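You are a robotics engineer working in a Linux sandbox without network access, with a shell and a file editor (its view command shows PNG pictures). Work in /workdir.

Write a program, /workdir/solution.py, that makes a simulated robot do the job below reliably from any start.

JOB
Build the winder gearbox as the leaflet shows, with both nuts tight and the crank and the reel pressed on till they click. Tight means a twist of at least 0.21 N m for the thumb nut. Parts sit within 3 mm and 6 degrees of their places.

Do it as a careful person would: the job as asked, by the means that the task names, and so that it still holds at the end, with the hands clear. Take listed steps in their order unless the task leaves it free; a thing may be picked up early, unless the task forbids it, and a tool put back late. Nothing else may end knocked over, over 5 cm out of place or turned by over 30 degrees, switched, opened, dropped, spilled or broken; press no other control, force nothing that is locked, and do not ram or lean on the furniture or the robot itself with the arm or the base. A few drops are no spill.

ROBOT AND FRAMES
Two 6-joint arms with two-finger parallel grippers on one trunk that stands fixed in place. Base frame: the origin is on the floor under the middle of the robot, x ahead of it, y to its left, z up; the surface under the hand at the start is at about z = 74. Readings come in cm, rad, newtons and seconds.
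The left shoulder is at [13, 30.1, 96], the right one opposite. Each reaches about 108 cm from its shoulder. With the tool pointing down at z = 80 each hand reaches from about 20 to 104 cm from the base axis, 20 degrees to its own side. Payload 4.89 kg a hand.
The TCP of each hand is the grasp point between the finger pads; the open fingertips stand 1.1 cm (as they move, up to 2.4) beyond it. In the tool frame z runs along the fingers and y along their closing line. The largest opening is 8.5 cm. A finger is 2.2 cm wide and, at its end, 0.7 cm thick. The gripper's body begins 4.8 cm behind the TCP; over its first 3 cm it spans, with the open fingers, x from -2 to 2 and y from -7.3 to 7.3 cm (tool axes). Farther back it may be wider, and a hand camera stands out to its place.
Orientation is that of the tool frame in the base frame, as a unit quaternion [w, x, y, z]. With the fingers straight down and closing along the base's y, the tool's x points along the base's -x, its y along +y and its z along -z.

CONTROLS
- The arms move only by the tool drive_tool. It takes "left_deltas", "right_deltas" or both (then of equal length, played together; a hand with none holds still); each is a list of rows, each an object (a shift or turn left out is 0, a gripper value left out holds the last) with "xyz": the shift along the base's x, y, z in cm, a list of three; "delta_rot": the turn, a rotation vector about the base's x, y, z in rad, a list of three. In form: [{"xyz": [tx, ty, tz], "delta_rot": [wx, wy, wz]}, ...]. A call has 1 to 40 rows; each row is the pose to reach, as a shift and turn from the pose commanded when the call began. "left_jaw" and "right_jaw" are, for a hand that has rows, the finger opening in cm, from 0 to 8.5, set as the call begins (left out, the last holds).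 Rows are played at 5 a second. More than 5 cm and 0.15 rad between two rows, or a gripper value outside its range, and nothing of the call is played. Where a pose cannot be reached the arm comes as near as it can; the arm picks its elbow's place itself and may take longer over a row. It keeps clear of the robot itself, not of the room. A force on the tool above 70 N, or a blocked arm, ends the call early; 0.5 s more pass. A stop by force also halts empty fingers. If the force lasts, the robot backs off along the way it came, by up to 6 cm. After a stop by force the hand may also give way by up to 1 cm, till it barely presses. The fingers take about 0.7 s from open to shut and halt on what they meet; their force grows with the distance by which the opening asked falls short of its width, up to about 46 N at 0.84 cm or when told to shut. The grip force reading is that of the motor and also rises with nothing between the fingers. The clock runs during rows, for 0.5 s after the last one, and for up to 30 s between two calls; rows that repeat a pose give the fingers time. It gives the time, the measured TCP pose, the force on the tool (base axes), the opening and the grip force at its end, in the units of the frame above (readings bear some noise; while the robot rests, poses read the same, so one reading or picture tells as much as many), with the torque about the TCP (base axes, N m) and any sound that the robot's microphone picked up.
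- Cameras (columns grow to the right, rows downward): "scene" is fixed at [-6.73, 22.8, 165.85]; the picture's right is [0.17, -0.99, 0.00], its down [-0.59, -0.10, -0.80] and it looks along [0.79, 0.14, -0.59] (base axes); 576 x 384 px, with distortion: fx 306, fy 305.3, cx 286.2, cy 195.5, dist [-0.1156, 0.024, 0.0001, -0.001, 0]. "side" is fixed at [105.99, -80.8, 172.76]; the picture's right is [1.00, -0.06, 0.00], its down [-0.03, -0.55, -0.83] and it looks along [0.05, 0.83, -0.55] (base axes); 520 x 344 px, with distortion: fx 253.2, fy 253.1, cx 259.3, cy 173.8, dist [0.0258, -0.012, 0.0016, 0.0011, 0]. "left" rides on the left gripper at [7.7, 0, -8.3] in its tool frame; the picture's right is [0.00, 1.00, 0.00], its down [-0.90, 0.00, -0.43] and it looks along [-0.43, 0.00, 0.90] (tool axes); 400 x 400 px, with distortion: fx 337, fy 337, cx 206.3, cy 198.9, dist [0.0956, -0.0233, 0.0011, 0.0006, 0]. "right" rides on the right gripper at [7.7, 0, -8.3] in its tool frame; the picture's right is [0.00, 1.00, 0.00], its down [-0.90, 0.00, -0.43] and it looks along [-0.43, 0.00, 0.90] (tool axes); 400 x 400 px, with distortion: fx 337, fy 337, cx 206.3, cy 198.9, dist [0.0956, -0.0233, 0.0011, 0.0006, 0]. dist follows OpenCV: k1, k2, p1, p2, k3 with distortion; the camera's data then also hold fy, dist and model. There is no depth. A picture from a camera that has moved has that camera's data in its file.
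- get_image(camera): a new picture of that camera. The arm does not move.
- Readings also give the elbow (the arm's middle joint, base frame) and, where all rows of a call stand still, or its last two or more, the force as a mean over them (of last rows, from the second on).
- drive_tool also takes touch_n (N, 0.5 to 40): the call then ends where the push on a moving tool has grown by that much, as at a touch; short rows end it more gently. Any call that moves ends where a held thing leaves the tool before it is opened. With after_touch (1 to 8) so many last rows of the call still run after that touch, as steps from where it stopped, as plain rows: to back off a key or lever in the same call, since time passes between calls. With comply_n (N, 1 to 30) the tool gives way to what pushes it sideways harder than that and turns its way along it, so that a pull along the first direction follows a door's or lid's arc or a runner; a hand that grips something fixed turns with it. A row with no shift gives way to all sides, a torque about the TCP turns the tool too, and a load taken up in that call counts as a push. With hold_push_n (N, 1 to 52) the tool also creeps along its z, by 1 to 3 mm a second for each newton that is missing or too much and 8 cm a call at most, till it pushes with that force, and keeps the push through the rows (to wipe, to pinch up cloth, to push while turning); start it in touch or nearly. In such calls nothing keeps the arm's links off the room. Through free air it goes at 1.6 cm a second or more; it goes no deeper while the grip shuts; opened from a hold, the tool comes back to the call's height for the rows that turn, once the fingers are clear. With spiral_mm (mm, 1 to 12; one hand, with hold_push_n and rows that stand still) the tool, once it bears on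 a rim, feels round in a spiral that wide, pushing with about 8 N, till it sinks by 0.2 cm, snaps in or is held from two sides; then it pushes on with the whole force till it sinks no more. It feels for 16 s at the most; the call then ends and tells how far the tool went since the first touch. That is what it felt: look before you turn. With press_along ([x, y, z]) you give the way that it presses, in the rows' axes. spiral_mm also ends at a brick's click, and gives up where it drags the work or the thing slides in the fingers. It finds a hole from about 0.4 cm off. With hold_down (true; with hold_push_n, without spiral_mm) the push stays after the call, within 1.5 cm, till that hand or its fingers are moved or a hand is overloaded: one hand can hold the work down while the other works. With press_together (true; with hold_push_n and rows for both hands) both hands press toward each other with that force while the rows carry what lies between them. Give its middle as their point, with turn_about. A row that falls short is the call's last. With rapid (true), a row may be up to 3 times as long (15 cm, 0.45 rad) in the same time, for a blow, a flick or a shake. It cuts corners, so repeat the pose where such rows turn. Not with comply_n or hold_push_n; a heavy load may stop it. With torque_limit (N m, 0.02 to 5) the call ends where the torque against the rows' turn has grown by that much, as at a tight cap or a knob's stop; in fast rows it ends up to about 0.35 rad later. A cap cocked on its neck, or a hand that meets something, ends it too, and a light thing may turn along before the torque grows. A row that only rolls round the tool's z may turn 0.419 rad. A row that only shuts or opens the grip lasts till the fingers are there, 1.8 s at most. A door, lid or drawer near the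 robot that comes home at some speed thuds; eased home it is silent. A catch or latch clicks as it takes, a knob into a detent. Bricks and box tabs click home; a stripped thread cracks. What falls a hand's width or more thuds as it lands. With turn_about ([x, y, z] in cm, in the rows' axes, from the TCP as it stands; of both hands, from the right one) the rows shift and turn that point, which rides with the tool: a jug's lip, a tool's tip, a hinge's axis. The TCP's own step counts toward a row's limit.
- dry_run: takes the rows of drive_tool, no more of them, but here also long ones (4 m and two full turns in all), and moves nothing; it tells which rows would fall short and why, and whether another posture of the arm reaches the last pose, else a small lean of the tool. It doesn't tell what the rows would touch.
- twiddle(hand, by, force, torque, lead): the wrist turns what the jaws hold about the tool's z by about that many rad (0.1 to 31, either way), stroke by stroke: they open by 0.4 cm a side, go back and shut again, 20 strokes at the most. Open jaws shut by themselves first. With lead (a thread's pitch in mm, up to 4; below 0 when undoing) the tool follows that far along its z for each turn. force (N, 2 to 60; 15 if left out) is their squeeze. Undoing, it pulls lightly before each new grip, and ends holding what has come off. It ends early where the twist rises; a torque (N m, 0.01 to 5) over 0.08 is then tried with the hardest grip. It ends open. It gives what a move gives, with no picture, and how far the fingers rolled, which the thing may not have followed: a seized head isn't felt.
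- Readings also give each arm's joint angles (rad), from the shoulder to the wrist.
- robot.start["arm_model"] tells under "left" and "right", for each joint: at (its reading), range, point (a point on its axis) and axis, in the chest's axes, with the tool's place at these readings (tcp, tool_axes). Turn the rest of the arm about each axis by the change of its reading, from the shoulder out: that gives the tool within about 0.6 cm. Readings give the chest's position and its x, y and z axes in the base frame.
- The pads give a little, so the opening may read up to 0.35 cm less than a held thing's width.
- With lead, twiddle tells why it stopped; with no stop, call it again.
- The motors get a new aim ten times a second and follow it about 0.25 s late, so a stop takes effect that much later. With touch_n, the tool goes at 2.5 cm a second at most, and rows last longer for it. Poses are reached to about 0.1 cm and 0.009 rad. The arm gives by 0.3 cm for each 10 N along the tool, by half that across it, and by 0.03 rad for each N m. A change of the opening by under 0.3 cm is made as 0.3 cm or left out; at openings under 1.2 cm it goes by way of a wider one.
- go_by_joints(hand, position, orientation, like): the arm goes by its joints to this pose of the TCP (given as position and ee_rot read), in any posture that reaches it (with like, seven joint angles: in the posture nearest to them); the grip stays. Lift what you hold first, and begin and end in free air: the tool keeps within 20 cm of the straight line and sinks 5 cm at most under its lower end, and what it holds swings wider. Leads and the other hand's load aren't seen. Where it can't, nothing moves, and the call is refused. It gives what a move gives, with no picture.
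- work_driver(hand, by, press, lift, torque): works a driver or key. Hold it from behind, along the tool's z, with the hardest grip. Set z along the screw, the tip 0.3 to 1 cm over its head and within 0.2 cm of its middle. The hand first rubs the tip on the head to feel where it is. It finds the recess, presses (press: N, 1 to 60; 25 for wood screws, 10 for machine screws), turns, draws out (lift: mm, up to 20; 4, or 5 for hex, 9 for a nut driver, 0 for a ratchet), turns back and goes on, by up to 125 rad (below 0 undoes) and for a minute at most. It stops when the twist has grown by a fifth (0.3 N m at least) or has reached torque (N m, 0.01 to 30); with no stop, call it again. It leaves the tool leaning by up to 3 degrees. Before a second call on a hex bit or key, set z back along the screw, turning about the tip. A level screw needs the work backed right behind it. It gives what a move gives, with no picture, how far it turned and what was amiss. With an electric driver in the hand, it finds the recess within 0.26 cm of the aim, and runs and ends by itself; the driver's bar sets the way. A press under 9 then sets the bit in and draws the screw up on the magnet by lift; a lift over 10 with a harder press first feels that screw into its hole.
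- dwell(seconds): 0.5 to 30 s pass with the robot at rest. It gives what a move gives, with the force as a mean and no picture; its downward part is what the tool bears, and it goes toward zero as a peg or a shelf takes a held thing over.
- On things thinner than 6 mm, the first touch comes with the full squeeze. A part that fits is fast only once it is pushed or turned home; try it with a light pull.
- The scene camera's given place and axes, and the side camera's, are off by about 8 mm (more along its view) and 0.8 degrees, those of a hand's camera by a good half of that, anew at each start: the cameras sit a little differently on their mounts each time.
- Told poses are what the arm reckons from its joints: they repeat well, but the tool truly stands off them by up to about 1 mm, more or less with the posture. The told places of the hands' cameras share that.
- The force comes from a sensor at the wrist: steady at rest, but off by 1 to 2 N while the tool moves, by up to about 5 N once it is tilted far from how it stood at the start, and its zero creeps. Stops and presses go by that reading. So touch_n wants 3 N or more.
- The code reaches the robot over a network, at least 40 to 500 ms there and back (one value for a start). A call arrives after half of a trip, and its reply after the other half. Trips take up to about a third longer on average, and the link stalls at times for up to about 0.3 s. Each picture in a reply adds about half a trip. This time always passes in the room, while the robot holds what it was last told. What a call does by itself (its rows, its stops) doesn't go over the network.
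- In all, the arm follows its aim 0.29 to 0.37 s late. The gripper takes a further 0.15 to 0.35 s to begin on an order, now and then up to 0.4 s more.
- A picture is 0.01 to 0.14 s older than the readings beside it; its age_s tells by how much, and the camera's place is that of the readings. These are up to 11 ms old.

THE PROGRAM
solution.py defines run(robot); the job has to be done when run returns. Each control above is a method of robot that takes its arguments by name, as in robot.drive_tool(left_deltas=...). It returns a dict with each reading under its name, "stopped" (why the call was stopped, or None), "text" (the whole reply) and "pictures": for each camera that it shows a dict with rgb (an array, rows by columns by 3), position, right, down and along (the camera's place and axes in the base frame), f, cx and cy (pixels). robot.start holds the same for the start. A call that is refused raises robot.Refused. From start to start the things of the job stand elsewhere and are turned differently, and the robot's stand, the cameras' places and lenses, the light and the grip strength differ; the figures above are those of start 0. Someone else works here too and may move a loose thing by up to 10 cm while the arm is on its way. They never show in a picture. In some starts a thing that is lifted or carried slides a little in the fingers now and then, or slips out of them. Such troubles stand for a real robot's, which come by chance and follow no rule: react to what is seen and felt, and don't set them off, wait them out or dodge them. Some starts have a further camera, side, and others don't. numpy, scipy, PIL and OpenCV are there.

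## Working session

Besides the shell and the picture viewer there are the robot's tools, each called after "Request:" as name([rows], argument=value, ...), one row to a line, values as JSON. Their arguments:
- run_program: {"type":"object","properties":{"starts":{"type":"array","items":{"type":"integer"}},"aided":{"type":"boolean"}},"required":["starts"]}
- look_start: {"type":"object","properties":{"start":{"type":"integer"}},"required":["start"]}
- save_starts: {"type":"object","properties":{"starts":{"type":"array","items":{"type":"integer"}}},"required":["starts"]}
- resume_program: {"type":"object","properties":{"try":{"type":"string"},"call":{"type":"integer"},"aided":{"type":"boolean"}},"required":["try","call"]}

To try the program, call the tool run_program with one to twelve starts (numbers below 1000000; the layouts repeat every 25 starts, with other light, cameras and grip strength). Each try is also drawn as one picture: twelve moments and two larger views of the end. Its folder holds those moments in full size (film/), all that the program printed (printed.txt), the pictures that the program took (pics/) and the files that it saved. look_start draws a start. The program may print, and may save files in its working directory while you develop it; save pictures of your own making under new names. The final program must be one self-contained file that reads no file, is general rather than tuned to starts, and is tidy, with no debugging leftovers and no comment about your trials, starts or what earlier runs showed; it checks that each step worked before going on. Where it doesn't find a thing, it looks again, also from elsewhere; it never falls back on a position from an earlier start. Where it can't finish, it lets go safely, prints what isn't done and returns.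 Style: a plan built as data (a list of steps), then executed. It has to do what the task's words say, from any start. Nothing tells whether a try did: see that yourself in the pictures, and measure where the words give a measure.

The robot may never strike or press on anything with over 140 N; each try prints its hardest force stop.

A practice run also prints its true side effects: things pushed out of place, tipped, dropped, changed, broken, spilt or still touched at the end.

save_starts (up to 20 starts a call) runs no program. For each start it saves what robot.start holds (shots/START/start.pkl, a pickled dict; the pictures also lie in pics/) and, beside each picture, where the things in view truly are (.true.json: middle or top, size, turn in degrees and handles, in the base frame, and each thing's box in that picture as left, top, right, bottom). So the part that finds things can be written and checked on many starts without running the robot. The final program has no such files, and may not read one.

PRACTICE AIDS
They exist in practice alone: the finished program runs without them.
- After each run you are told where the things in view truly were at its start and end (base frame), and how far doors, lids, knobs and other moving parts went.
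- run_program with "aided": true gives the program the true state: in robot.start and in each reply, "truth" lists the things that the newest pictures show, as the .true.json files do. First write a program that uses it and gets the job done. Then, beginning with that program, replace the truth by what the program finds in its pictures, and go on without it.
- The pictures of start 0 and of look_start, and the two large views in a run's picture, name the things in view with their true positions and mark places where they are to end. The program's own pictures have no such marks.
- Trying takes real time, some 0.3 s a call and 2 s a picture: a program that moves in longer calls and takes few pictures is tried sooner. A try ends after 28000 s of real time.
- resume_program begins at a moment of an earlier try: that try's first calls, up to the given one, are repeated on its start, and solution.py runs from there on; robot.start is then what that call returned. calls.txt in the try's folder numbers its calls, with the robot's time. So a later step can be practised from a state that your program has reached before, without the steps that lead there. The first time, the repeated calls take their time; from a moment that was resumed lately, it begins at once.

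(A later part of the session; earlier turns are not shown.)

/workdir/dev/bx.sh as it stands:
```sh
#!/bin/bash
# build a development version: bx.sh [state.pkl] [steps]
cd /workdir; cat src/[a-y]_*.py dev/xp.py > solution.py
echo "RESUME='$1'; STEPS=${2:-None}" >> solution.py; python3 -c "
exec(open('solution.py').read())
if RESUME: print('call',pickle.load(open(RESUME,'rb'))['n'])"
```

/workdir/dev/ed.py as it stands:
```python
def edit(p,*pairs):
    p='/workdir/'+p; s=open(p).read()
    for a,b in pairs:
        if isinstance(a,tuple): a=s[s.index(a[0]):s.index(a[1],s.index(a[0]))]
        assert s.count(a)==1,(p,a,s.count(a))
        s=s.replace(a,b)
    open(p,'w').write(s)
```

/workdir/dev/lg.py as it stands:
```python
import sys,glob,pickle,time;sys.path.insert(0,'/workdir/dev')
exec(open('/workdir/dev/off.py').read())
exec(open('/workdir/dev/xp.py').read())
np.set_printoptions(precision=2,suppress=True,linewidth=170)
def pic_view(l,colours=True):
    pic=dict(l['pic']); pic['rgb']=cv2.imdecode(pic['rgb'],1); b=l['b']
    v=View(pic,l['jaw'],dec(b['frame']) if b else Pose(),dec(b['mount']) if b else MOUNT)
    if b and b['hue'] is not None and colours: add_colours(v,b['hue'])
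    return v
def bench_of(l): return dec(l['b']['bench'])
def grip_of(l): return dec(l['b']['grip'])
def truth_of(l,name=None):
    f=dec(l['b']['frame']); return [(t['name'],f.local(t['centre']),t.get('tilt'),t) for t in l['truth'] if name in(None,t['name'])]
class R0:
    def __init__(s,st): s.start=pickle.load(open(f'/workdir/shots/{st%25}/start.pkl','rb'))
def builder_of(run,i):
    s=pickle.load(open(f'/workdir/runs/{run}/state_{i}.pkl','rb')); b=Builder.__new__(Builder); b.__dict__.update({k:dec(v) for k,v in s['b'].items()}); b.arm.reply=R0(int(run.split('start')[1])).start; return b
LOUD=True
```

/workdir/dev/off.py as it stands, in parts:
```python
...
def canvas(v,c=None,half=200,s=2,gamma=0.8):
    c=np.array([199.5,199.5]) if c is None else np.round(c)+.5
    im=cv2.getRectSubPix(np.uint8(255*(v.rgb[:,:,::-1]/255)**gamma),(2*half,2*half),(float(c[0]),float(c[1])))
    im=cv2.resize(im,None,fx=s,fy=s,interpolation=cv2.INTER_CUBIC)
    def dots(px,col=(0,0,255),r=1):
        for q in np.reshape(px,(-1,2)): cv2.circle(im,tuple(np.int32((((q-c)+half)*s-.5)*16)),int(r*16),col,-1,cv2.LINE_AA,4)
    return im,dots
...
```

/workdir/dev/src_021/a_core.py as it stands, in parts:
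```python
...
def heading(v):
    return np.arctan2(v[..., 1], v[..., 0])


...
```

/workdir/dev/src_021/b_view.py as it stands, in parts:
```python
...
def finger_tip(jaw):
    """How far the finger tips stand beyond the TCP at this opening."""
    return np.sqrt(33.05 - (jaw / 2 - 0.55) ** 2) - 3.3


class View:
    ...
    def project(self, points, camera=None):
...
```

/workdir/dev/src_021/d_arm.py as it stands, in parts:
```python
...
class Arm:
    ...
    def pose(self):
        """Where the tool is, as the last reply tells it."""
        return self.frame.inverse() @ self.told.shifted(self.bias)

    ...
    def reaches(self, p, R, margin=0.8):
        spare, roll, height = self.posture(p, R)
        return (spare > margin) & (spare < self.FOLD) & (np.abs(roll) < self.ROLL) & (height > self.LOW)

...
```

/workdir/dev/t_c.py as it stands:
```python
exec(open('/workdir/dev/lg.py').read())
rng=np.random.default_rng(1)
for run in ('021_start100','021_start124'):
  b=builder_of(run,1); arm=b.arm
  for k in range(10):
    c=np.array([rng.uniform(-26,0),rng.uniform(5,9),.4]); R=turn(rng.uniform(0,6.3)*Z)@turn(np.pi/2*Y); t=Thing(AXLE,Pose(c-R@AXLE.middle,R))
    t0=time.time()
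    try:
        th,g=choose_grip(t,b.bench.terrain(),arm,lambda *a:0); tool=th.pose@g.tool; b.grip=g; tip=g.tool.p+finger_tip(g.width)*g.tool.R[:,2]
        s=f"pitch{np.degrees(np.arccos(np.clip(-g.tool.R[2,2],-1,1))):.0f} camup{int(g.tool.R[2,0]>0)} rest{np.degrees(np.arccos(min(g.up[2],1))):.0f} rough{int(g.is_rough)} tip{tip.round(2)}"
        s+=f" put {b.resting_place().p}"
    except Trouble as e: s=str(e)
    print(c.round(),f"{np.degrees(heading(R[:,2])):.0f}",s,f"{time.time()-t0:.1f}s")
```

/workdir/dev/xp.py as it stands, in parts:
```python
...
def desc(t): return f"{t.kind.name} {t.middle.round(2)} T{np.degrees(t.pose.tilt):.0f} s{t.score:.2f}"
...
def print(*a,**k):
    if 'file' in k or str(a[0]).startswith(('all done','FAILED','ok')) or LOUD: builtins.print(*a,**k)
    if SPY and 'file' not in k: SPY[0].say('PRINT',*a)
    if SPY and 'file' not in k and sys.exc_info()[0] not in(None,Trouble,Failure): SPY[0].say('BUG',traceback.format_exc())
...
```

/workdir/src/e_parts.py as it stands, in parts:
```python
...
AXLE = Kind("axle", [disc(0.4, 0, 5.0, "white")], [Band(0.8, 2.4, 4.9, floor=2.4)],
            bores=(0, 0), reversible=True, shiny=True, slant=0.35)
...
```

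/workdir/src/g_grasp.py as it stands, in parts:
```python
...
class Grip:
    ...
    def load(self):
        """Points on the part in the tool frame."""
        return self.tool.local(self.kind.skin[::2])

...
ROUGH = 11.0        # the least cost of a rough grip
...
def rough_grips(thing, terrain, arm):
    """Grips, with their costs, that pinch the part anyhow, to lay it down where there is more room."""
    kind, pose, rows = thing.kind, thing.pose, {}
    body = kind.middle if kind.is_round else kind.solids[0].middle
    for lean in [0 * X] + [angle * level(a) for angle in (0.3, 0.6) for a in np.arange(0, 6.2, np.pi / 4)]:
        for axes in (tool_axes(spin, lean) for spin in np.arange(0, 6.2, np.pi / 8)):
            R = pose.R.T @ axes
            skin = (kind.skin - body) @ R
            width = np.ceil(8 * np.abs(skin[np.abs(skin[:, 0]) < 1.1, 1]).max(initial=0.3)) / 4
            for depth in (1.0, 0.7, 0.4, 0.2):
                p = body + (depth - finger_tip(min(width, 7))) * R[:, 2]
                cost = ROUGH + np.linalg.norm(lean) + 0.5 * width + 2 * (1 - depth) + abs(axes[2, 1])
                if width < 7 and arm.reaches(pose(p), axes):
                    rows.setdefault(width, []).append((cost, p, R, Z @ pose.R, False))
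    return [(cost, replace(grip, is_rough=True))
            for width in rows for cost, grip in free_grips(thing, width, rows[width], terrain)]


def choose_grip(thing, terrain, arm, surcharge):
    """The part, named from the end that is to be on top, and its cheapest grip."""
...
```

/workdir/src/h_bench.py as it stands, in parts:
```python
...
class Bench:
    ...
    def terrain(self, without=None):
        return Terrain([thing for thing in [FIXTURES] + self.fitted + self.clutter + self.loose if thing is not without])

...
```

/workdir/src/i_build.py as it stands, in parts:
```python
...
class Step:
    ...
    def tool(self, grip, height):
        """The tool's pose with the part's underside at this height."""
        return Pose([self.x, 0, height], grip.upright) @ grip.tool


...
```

View /tmp/a.png

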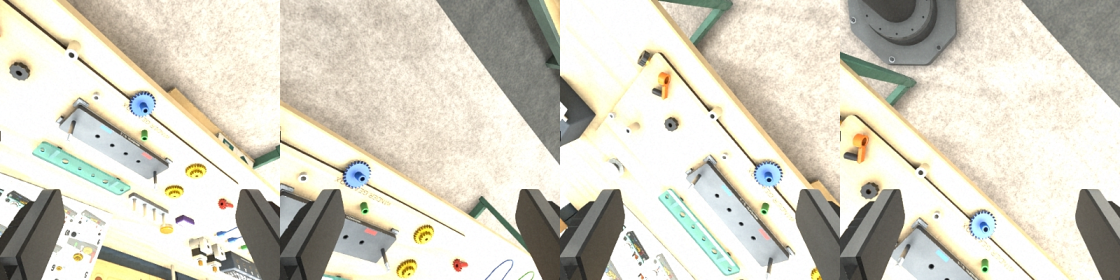

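Request:
save_starts(starts=[140,165,190,215,240,200,201,202,203,204,205,206,207,208,209,210,211,212,213,214])

```text
shots/140: start.pkl, pics/000_scene.true.json, pics/000_right.true.json, pics/000_left.true.json, pics/000_side.true.json
shots/165: start.pkl, pics/000_scene.true.json, pics/000_right.true.json, pics/000_left.true.json, pics/000_side.true.json
shots/190: start.pkl, pics/000_scene.true.json, pics/000_right.true.json, pics/000_left.true.json, pics/000_side.true.json
shots/215: start.pkl, pics/000_scene.true.json, pics/000_right.true.json, pics/000_left.true.json, pics/000_side.true.json
shots/240: start.pkl, pics/000_scene.true.json, pics/000_right.true.json, pics/000_left.true.json, pics/000_side.true.json
shots/200: start.pkl, pics/000_scene.true.json, pics/000_right.true.json, pics/000_left.true.json, pics/000_side.true.json
shots/201: start.pkl, pics/000_scene.true.json, pics/000_right.true.json, pics/000_left.true.json, pics/000_side.true.json
shots/202: start.pkl, pics/000_scene.true.json, pics/000_right.true.json, pics/000_left.true.json, pics/000_side.true.json
shots/203: start.pkl, pics/000_scene.true.json, pics/000_right.true.json, pics/000_left.true.json, pics/000_side.true.json
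shots/204: start.pkl, pics/000_scene.true.json, pics/000_right.true.json, pics/000_left.true.json, pics/000_side.true.json
shots/205: start.pkl, pics/000_scene.true.json, pics/000_right.true.json, pics/000_left.true.json, pics/000_side.true.json
shots/206: start.pkl, pics/000_scene.true.json, pics/000_right.true.json, pics/000_left.true.json, pics/000_side.true.json
shots/207: start.pkl, pics/000_scene.true.json, pics/000_right.true.json, pics/000_left.true.json, pics/000_side.true.json
shots/208: start.pkl, pics/000_scene.true.json, pics/000_right.true.json, pics/000_left.true.json, pics/000_side.true.json
shots/209: start.pkl, pics/000_scene.true.json, pics/000_right.true.json, pics/000_left.true.json, pics/000_side.true.json
shots/210: start.pkl, pics/000_scene.true.json, pics/000_right.true.json, pics/000_left.true.json, pics/000_side.true.json
shots/211: start.pkl, pics/000_scene.true.json, pics/000_right.true.json, pics/000_left.true.json, pics/000_side.true.json
shots/212: start.pkl, pics/000_scene.true.json, pics/000_right.true.json, pics/000_left.true.json, pics/000_side.true.json
shots/213: start.pkl, pics/000_scene.true.json, pics/000_right.true.json, pics/000_left.true.json, pics/000_side.true.json
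shots/214: start.pkl, pics/000_scene.true.json, pics/000_right.true.json, pics/000_left.true.json, pics/000_side.true.json
```

```bash
cd /workdir; python3 - <<'E'
import cv2,numpy as np
S=[15,140,165,190,215,240]
im=lambda s,c: cv2.imread(f'shots/{s}/pics/000_{c}.png')
cv2.imwrite('/tmp/a.png',np.vstack([np.hstack([cv2.resize(im(s,c),(180,180),interpolation=cv2.INTER_AREA) for s in S]) for c in('left','right')]))
for s in S+list(range(200,215))+[0,1,2,3,4,5,6]: print(s,*[f"{im(s,c).mean():.0f}/{np.percentile(im(s,c).max(2),90):.0f}" for c in('left','right','scene')],end=' | ')
E
```

```text
15 130/219 130/186 125/195 | 140 206/255 126/185 119/208 | 165 117/189 135/198 125/241 | 190 128/216 152/227 127/209 | 215 125/218 129/193 138/222 | 240 134/211 128/188 132/213 | 200 150/254 155/237 145/246 | 201 131/182 150/228 126/211 | 202 108/178 189/255 106/198 | 203 132/245 143/208 133/217 | 204 147/255 153/230 127/208 | 205 127/209 132/193 138/228 | 206 127/227 126/183 136/218 | 207 108/205 125/190 120/233 | 208 137/224 165/229 147/223 | 209 110/209 134/203 111/198 | 210 145/254 152/218 144/239 | 211 133/239 138/204 125/227 | 212 120/187 143/209 140/225 | 213 125/246 125/194 128/211 | 214 126/226 117/178 145/233 | 0 148/252 125/185 141/221 | 1 131/201 132/197 121/201 | 2 121/208 132/200 123/237 | 3 117/195 133/198 125/226 | 4 134/222 145/216 122/207 | 5 127/228 166/248 123/211 | 6 125/220 127/190 132/226 | 
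```

View /tmp/a.png

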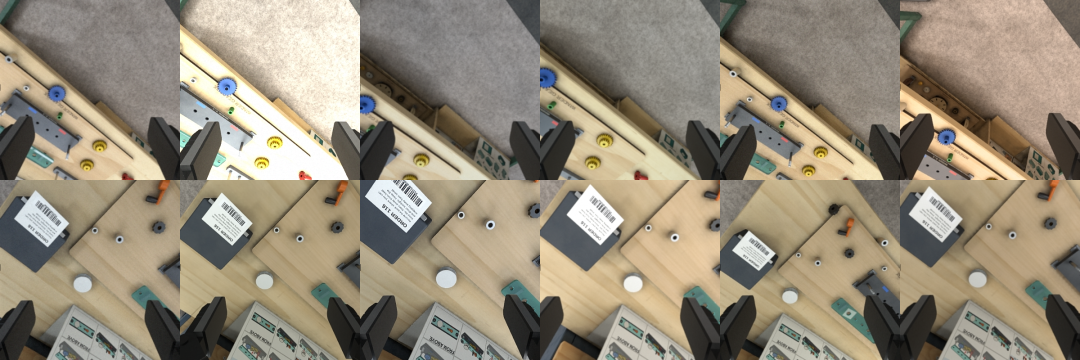

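Request:
save_starts(starts=[216,217,218,219,220,221,222,223,224,225,226,227,228,229,230,231,232,233,234,235])

```text
shots/216: start.pkl, pics/000_scene.true.json, pics/000_right.true.json, pics/000_left.true.json, pics/000_side.true.json
shots/217: start.pkl, pics/000_scene.true.json, pics/000_right.true.json, pics/000_left.true.json, pics/000_side.true.json
shots/218: start.pkl, pics/000_scene.true.json, pics/000_right.true.json, pics/000_left.true.json, pics/000_side.true.json
shots/219: start.pkl, pics/000_scene.true.json, pics/000_right.true.json, pics/000_left.true.json, pics/000_side.true.json
shots/220: start.pkl, pics/000_scene.true.json, pics/000_right.true.json, pics/000_left.true.json, pics/000_side.true.json
shots/221: start.pkl, pics/000_scene.true.json, pics/000_right.true.json, pics/000_left.true.json, pics/000_side.true.json
shots/222: start.pkl, pics/000_scene.true.json, pics/000_right.true.json, pics/000_left.true.json, pics/000_side.true.json
shots/223: start.pkl, pics/000_scene.true.json, pics/000_right.true.json, pics/000_left.true.json, pics/000_side.true.json
shots/224: start.pkl, pics/000_scene.true.json, pics/000_right.true.json, pics/000_left.true.json, pics/000_side.true.json
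shots/225: start.pkl, pics/000_scene.true.json, pics/000_right.true.json, pics/000_left.true.json, pics/000_side.true.json
shots/226: start.pkl, pics/000_scene.true.json, pics/000_right.true.json, pics/000_left.true.json, pics/000_side.true.json
shots/227: start.pkl, pics/000_scene.true.json, pics/000_right.true.json, pics/000_left.true.json, pics/000_side.true.json
shots/228: start.pkl, pics/000_scene.true.json, pics/000_right.true.json, pics/000_left.true.json, pics/000_side.true.json
shots/229: start.pkl, pics/000_scene.true.json, pics/000_right.true.json, pics/000_left.true.json, pics/000_side.true.json
shots/230: start.pkl, pics/000_scene.true.json, pics/000_right.true.json, pics/000_left.true.json, pics/000_side.true.json
shots/231: start.pkl, pics/000_scene.true.json, pics/000_right.true.json, pics/000_left.true.json, pics/000_side.true.json
shots/232: start.pkl, pics/000_scene.true.json, pics/000_right.true.json, pics/000_left.true.json, pics/000_side.true.json
shots/233: start.pkl, pics/000_scene.true.json, pics/000_right.true.json, pics/000_left.true.json, pics/000_side.true.json
shots/234: start.pkl, pics/000_scene.true.json, pics/000_right.true.json, pics/000_left.true.json, pics/000_side.true.json
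shots/235: start.pkl, pics/000_scene.true.json, pics/000_right.true.json, pics/000_left.true.json, pics/000_side.true.json
```

Request:
save_starts(starts=[236,237,238,239,241,242,243,244,245,246,247,248,249,250,251,252,253,254,255,256])

```text
shots/236: start.pkl, pics/000_scene.true.json, pics/000_right.true.json, pics/000_left.true.json, pics/000_side.true.json
shots/237: start.pkl, pics/000_scene.true.json, pics/000_right.true.json, pics/000_left.true.json, pics/000_side.true.json
shots/238: start.pkl, pics/000_scene.true.json, pics/000_right.true.json, pics/000_left.true.json, pics/000_side.true.json
shots/239: start.pkl, pics/000_scene.true.json, pics/000_right.true.json, pics/000_left.true.json, pics/000_side.true.json
shots/241: start.pkl, pics/000_scene.true.json, pics/000_right.true.json, pics/000_left.true.json, pics/000_side.true.json
shots/242: start.pkl, pics/000_scene.true.json, pics/000_right.true.json, pics/000_left.true.json, pics/000_side.true.json
shots/243: start.pkl, pics/000_scene.true.json, pics/000_right.true.json, pics/000_left.true.json, pics/000_side.true.json
shots/244: start.pkl, pics/000_scene.true.json, pics/000_right.true.json, pics/000_left.true.json, pics/000_side.true.json
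shots/245: start.pkl, pics/000_scene.true.json, pics/000_right.true.json, pics/000_left.true.json, pics/000_side.true.json
shots/246: start.pkl, pics/000_scene.true.json, pics/000_right.true.json, pics/000_left.true.json, pics/000_side.true.json
shots/247: start.pkl, pics/000_scene.true.json, pics/000_right.true.json, pics/000_left.true.json, pics/000_side.true.json
shots/248: start.pkl, pics/000_scene.true.json, pics/000_right.true.json, pics/000_left.true.json, pics/000_side.true.json
shots/249: start.pkl, pics/000_scene.true.json, pics/000_right.true.json, pics/000_left.true.json, pics/000_side.true.json
shots/250: start.pkl, pics/000_scene.true.json, pics/000_right.true.json, pics/000_left.true.json, pics/000_side.true.json
shots/251: start.pkl, pics/000_scene.true.json, pics/000_right.true.json, pics/000_left.true.json, pics/000_side.true.json
shots/252: start.pkl, pics/000_scene.true.json, pics/000_right.true.json, pics/000_left.true.json, pics/000_side.true.json
shots/253: start.pkl, pics/000_scene.true.json, pics/000_right.true.json, pics/000_left.true.json, pics/000_side.true.json
shots/254: start.pkl, pics/000_scene.true.json, pics/000_right.true.json, pics/000_left.true.json, pics/000_side.true.json
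shots/255: start.pkl, pics/000_scene.true.json, pics/000_right.true.json, pics/000_left.true.json, pics/000_side.true.json
shots/256: start.pkl, pics/000_scene.true.json, pics/000_right.true.json, pics/000_left.true.json, pics/000_side.true.json
```

Request:
save_starts(starts=[257,258,259,260,261,262,263,264,265,266,267,268,269,270,271,272,273,274,275,276])

```text
shots/257: start.pkl, pics/000_scene.true.json, pics/000_right.true.json, pics/000_left.true.json, pics/000_side.true.json
shots/258: start.pkl, pics/000_scene.true.json, pics/000_right.true.json, pics/000_left.true.json, pics/000_side.true.json
shots/259: start.pkl, pics/000_scene.true.json, pics/000_right.true.json, pics/000_left.true.json, pics/000_side.true.json
shots/260: start.pkl, pics/000_scene.true.json, pics/000_right.true.json, pics/000_left.true.json, pics/000_side.true.json
shots/261: start.pkl, pics/000_scene.true.json, pics/000_right.true.json, pics/000_left.true.json, pics/000_side.true.json
shots/262: start.pkl, pics/000_scene.true.json, pics/000_right.true.json, pics/000_left.true.json, pics/000_side.true.json
shots/263: start.pkl, pics/000_scene.true.json, pics/000_right.true.json, pics/000_left.true.json, pics/000_side.true.json
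shots/264: start.pkl, pics/000_scene.true.json, pics/000_right.true.json, pics/000_left.true.json, pics/000_side.true.json
shots/265: start.pkl, pics/000_scene.true.json, pics/000_right.true.json, pics/000_left.true.json, pics/000_side.true.json
shots/266: start.pkl, pics/000_scene.true.json, pics/000_right.true.json, pics/000_left.true.json, pics/000_side.true.json
shots/267: start.pkl, pics/000_scene.true.json, pics/000_right.true.json, pics/000_left.true.json, pics/000_side.true.json
shots/268: start.pkl, pics/000_scene.true.json, pics/000_right.true.json, pics/000_left.true.json, pics/000_side.true.json
shots/269: start.pkl, pics/000_scene.true.json, pics/000_right.true.json, pics/000_left.true.json, pics/000_side.true.json
shots/270: start.pkl, pics/000_scene.true.json, pics/000_right.true.json, pics/000_left.true.json, pics/000_side.true.json
shots/271: start.pkl, pics/000_scene.true.json, pics/000_right.true.json, pics/000_left.true.json, pics/000_side.true.json
shots/272: start.pkl, pics/000_scene.true.json, pics/000_right.true.json, pics/000_left.true.json, pics/000_side.true.json
shots/273: start.pkl, pics/000_scene.true.json, pics/000_right.true.json, pics/000_left.true.json, pics/000_side.true.json
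shots/274: start.pkl, pics/000_scene.true.json, pics/000_right.true.json, pics/000_left.true.json, pics/000_side.true.json
shots/275: start.pkl, pics/000_scene.true.json, pics/000_right.true.json, pics/000_left.true.json, pics/000_side.true.json
shots/276: start.pkl, pics/000_scene.true.json, pics/000_right.true.json, pics/000_left.true.json, pics/000_side.true.json
```

```bash
cd /workdir; python3 - <<'E'
import cv2,numpy as np,glob
S=sorted(int(p.split('/')[-1]) for p in glob.glob('shots/*') if p.split('/')[-1].isdigit()); rows=[]
for s in S:
  for c in('left','right','scene','side'):
    im=cv2.imread(f'shots/{s}/pics/000_{c}.png')
    if im is None: continue
    g=im.astype(np.float32).mean(2); hp=g-cv2.GaussianBlur(g,(0,0),1.0); gr=np.hypot(cv2.Sobel(g,5,1,0),cv2.Sobel(g,5,0,1)); g2=cv2.GaussianBlur(g,(0,0),2); gr2=np.hypot(cv2.Sobel(g2,5,1,0),cv2.Sobel(g2,5,0,1))
    m=im.reshape(-1,3).mean(0); rows.append((s,c,g.mean(),np.median(np.abs(hp)),np.percentile(gr,99.5)/np.percentile(gr2,99.5),np.log(m[2]/m[1]),np.log(m[1]/m[0]),(im.max(2)>253).mean()))
print(len(S))
for cams in(('left','right'),('scene','side')):
  R=[r for r in rows if r[1] in cams]
  for k,n in enumerate(('mean','noise','sharp','rg','gb','sat'),2):
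    R.sort(key=lambda r:r[k]); f=lambda r:f"{r[0]}{r[1][0] if cams[0]=='left' else r[1][1]}:{r[k]:.2f}" if k>2 else f"{r[0]}{r[1][0]}:{r[k]:.0f}"
    print(n,*map(f,R[:4]),'..',f"{R[len(R)//2][k]:.2f}",'..',*map(f,R[-(9 if n in('mean','sat') else 4):]))
E
```

```text
105
mean 271l:95 223l:106 207l:108 202l:108 .. 132.11 .. 20r:157 227r:157 231r:157 243r:158 260l:160 208r:165 5r:166 202r:189 140l:206
noise 272r:0.47 204r:0.49 14r:0.51 260r:0.52 .. 1.19 .. 8l:2.20 218l:2.20 264l:2.32 13l:2.46
sharp 271r:1.75 3r:1.78 212l:1.80 10r:1.80 .. 2.39 .. 140l:3.03 247r:3.04 165r:3.17 274r:3.19
rg 237l:0.01 203r:0.02 272l:0.02 208l:0.02 .. 0.08 .. 12r:0.17 246r:0.17 254l:0.21 204l:0.22
gb 228l:0.04 165l:0.06 262l:0.06 242l:0.06 .. 0.16 .. 214r:0.26 226r:0.27 246r:0.27 207r:0.28
sat 228l:0.00 165l:0.00 252l:0.00 201l:0.00 .. 0.00 .. 210l:0.10 200l:0.11 255l:0.12 241l:0.13 260l:0.13 269l:0.14 204l:0.17 140l:0.37 202r:0.44
mean 271s:92 245s:99 254s:102 252s:103 .. 130.53 .. 260s:154 238s:155 200s:156 230s:157 239s:157 255s:158 275s:159 190s:161 242s:171
noise 207c:0.78 13c:0.91 245i:1.04 220i:1.06 .. 1.81 .. 268i:2.86 275i:2.91 1i:3.07 217i:3.14
sharp 214i:2.35 240c:2.38 236c:2.38 256c:2.39 .. 2.83 .. 253c:3.60 230c:4.01 222c:4.06 204c:4.11
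rg 210i:-0.14 7c:-0.07 231c:-0.07 208c:-0.04 .. 0.07 .. 245c:0.16 216c:0.16 2c:0.17 267i:0.17
gb 252c:0.03 210i:0.03 208c:0.03 220i:0.03 .. 0.13 .. 243i:0.20 14i:0.21 18c:0.21 21i:0.22
sat 272c:0.00 230c:0.00 15c:0.00 3i:0.00 .. 0.01 .. 4i:0.09 221i:0.09 275i:0.10 256c:0.10 22c:0.10 230i:0.11 242c:0.12 255i:0.13 255c:0.13
```

```bash
cd /workdir; python3 - <<'E'
exec(open('/workdir/dev/lg.py').read())
L=load('022_start147'); ims=[]
for n in (37,38,39,41,42):
    v=pic_view(L[n]); im,d=canvas(v,v.project(np.array([4.5,-.5,3.5])),55,2); ims.append(im)
    w=cv2.resize(cv2.getRectSubPix(np.uint8(255*v.colours['white']),(110,110),tuple(np.round(v.project(np.array([4.5,-.5,3.5])))+.5)),None,fx=2,fy=2); ims[-1]=np.vstack([im,np.dstack([w]*3)])
cv2.imwrite('/tmp/a.png',np.hstack(ims))
E
```

```text
(no output)
```

View /tmp/a.png

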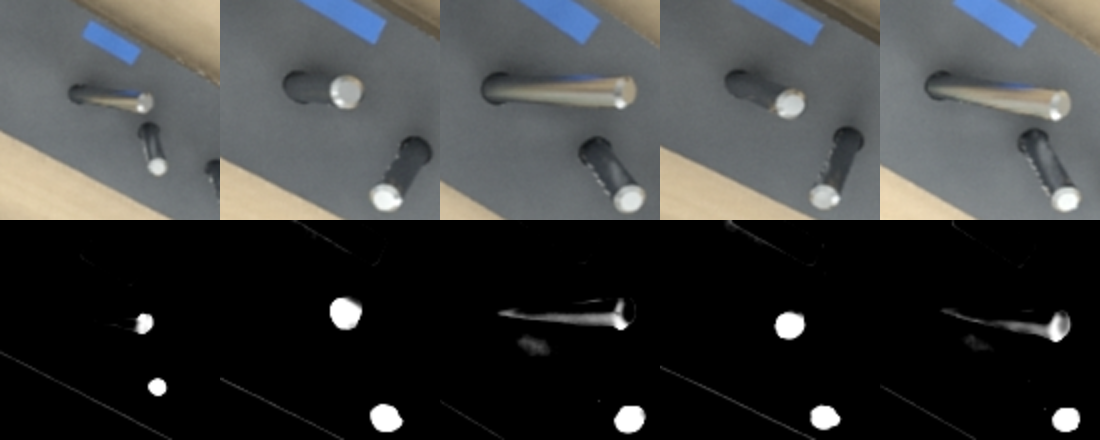

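```bash
cd /workdir; python3 - <<'E'
exec(open('dev/ed.py').read())
edit('src/g_grasp.py',(("            skin = (kind.skin - body) @ R\n","    return [(cost, replace(grip, is_rough=True))"),
"""            skin = (kind.skin - body) @ R
            for aside in (0, -0.6, 0.6):
                width = np.ceil(8 * np.abs(skin[np.abs(skin[:, 0] - aside) < 1.1, 1]).max(initial=0.3)) / 4
                for depth in (1.0, 0.7, 0.45, 0.25, 0.05):
                    p = body + R @ [aside, 0, depth - finger_tip(min(width, 7))]
                    cost = ROUGH + np.linalg.norm(lean) + 0.5 * width + 2 * (1 - depth) + abs(aside) + abs(axes[2, 1])
                    if width < 7 and arm.reaches(pose(p), axes):
                        rows.setdefault(width, []).append((cost, p, R, Z @ pose.R, False))
"""))
E
cat > dev/t_d.py <<'E'
exec(open('/workdir/dev/lg.py').read())
b=builder_of('022_start134',2); t=[t for t in b.bench.loose if t.kind is AXLE and t.pose.tilt>1][0]; print(desc(t),np.degrees(heading(t.pose.axis)))
t0=time.time(); th,g=choose_grip(t,b.bench.terrain(t),b.arm,lambda *a:0); tool=th.pose@g.tool; print(g.width,g.opening,g.is_rough,tool.p+finger_tip(g.width)*tool.axis,tool.axis,tool.R[:,1],time.time()-t0)
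E
python3 dev/t_d.py;  python3 dev/t_c.py | grep -c cannot
```

```text
axle [-5.76  8.24  0.4 ] T90 s0.86 8.100192037240424
5.25 7.05 True [-5.76  7.64  0.15] [ 0.  0. -1.] [ 1. -0.  0.] 1.4705958366394043
1
```

```bash
cd /workdir; cp -r src dev/src_023; bash dev/bx.sh; tail -2 solution.py
```

```text
    finally: finish()
RESUME=''; STEPS=None
```

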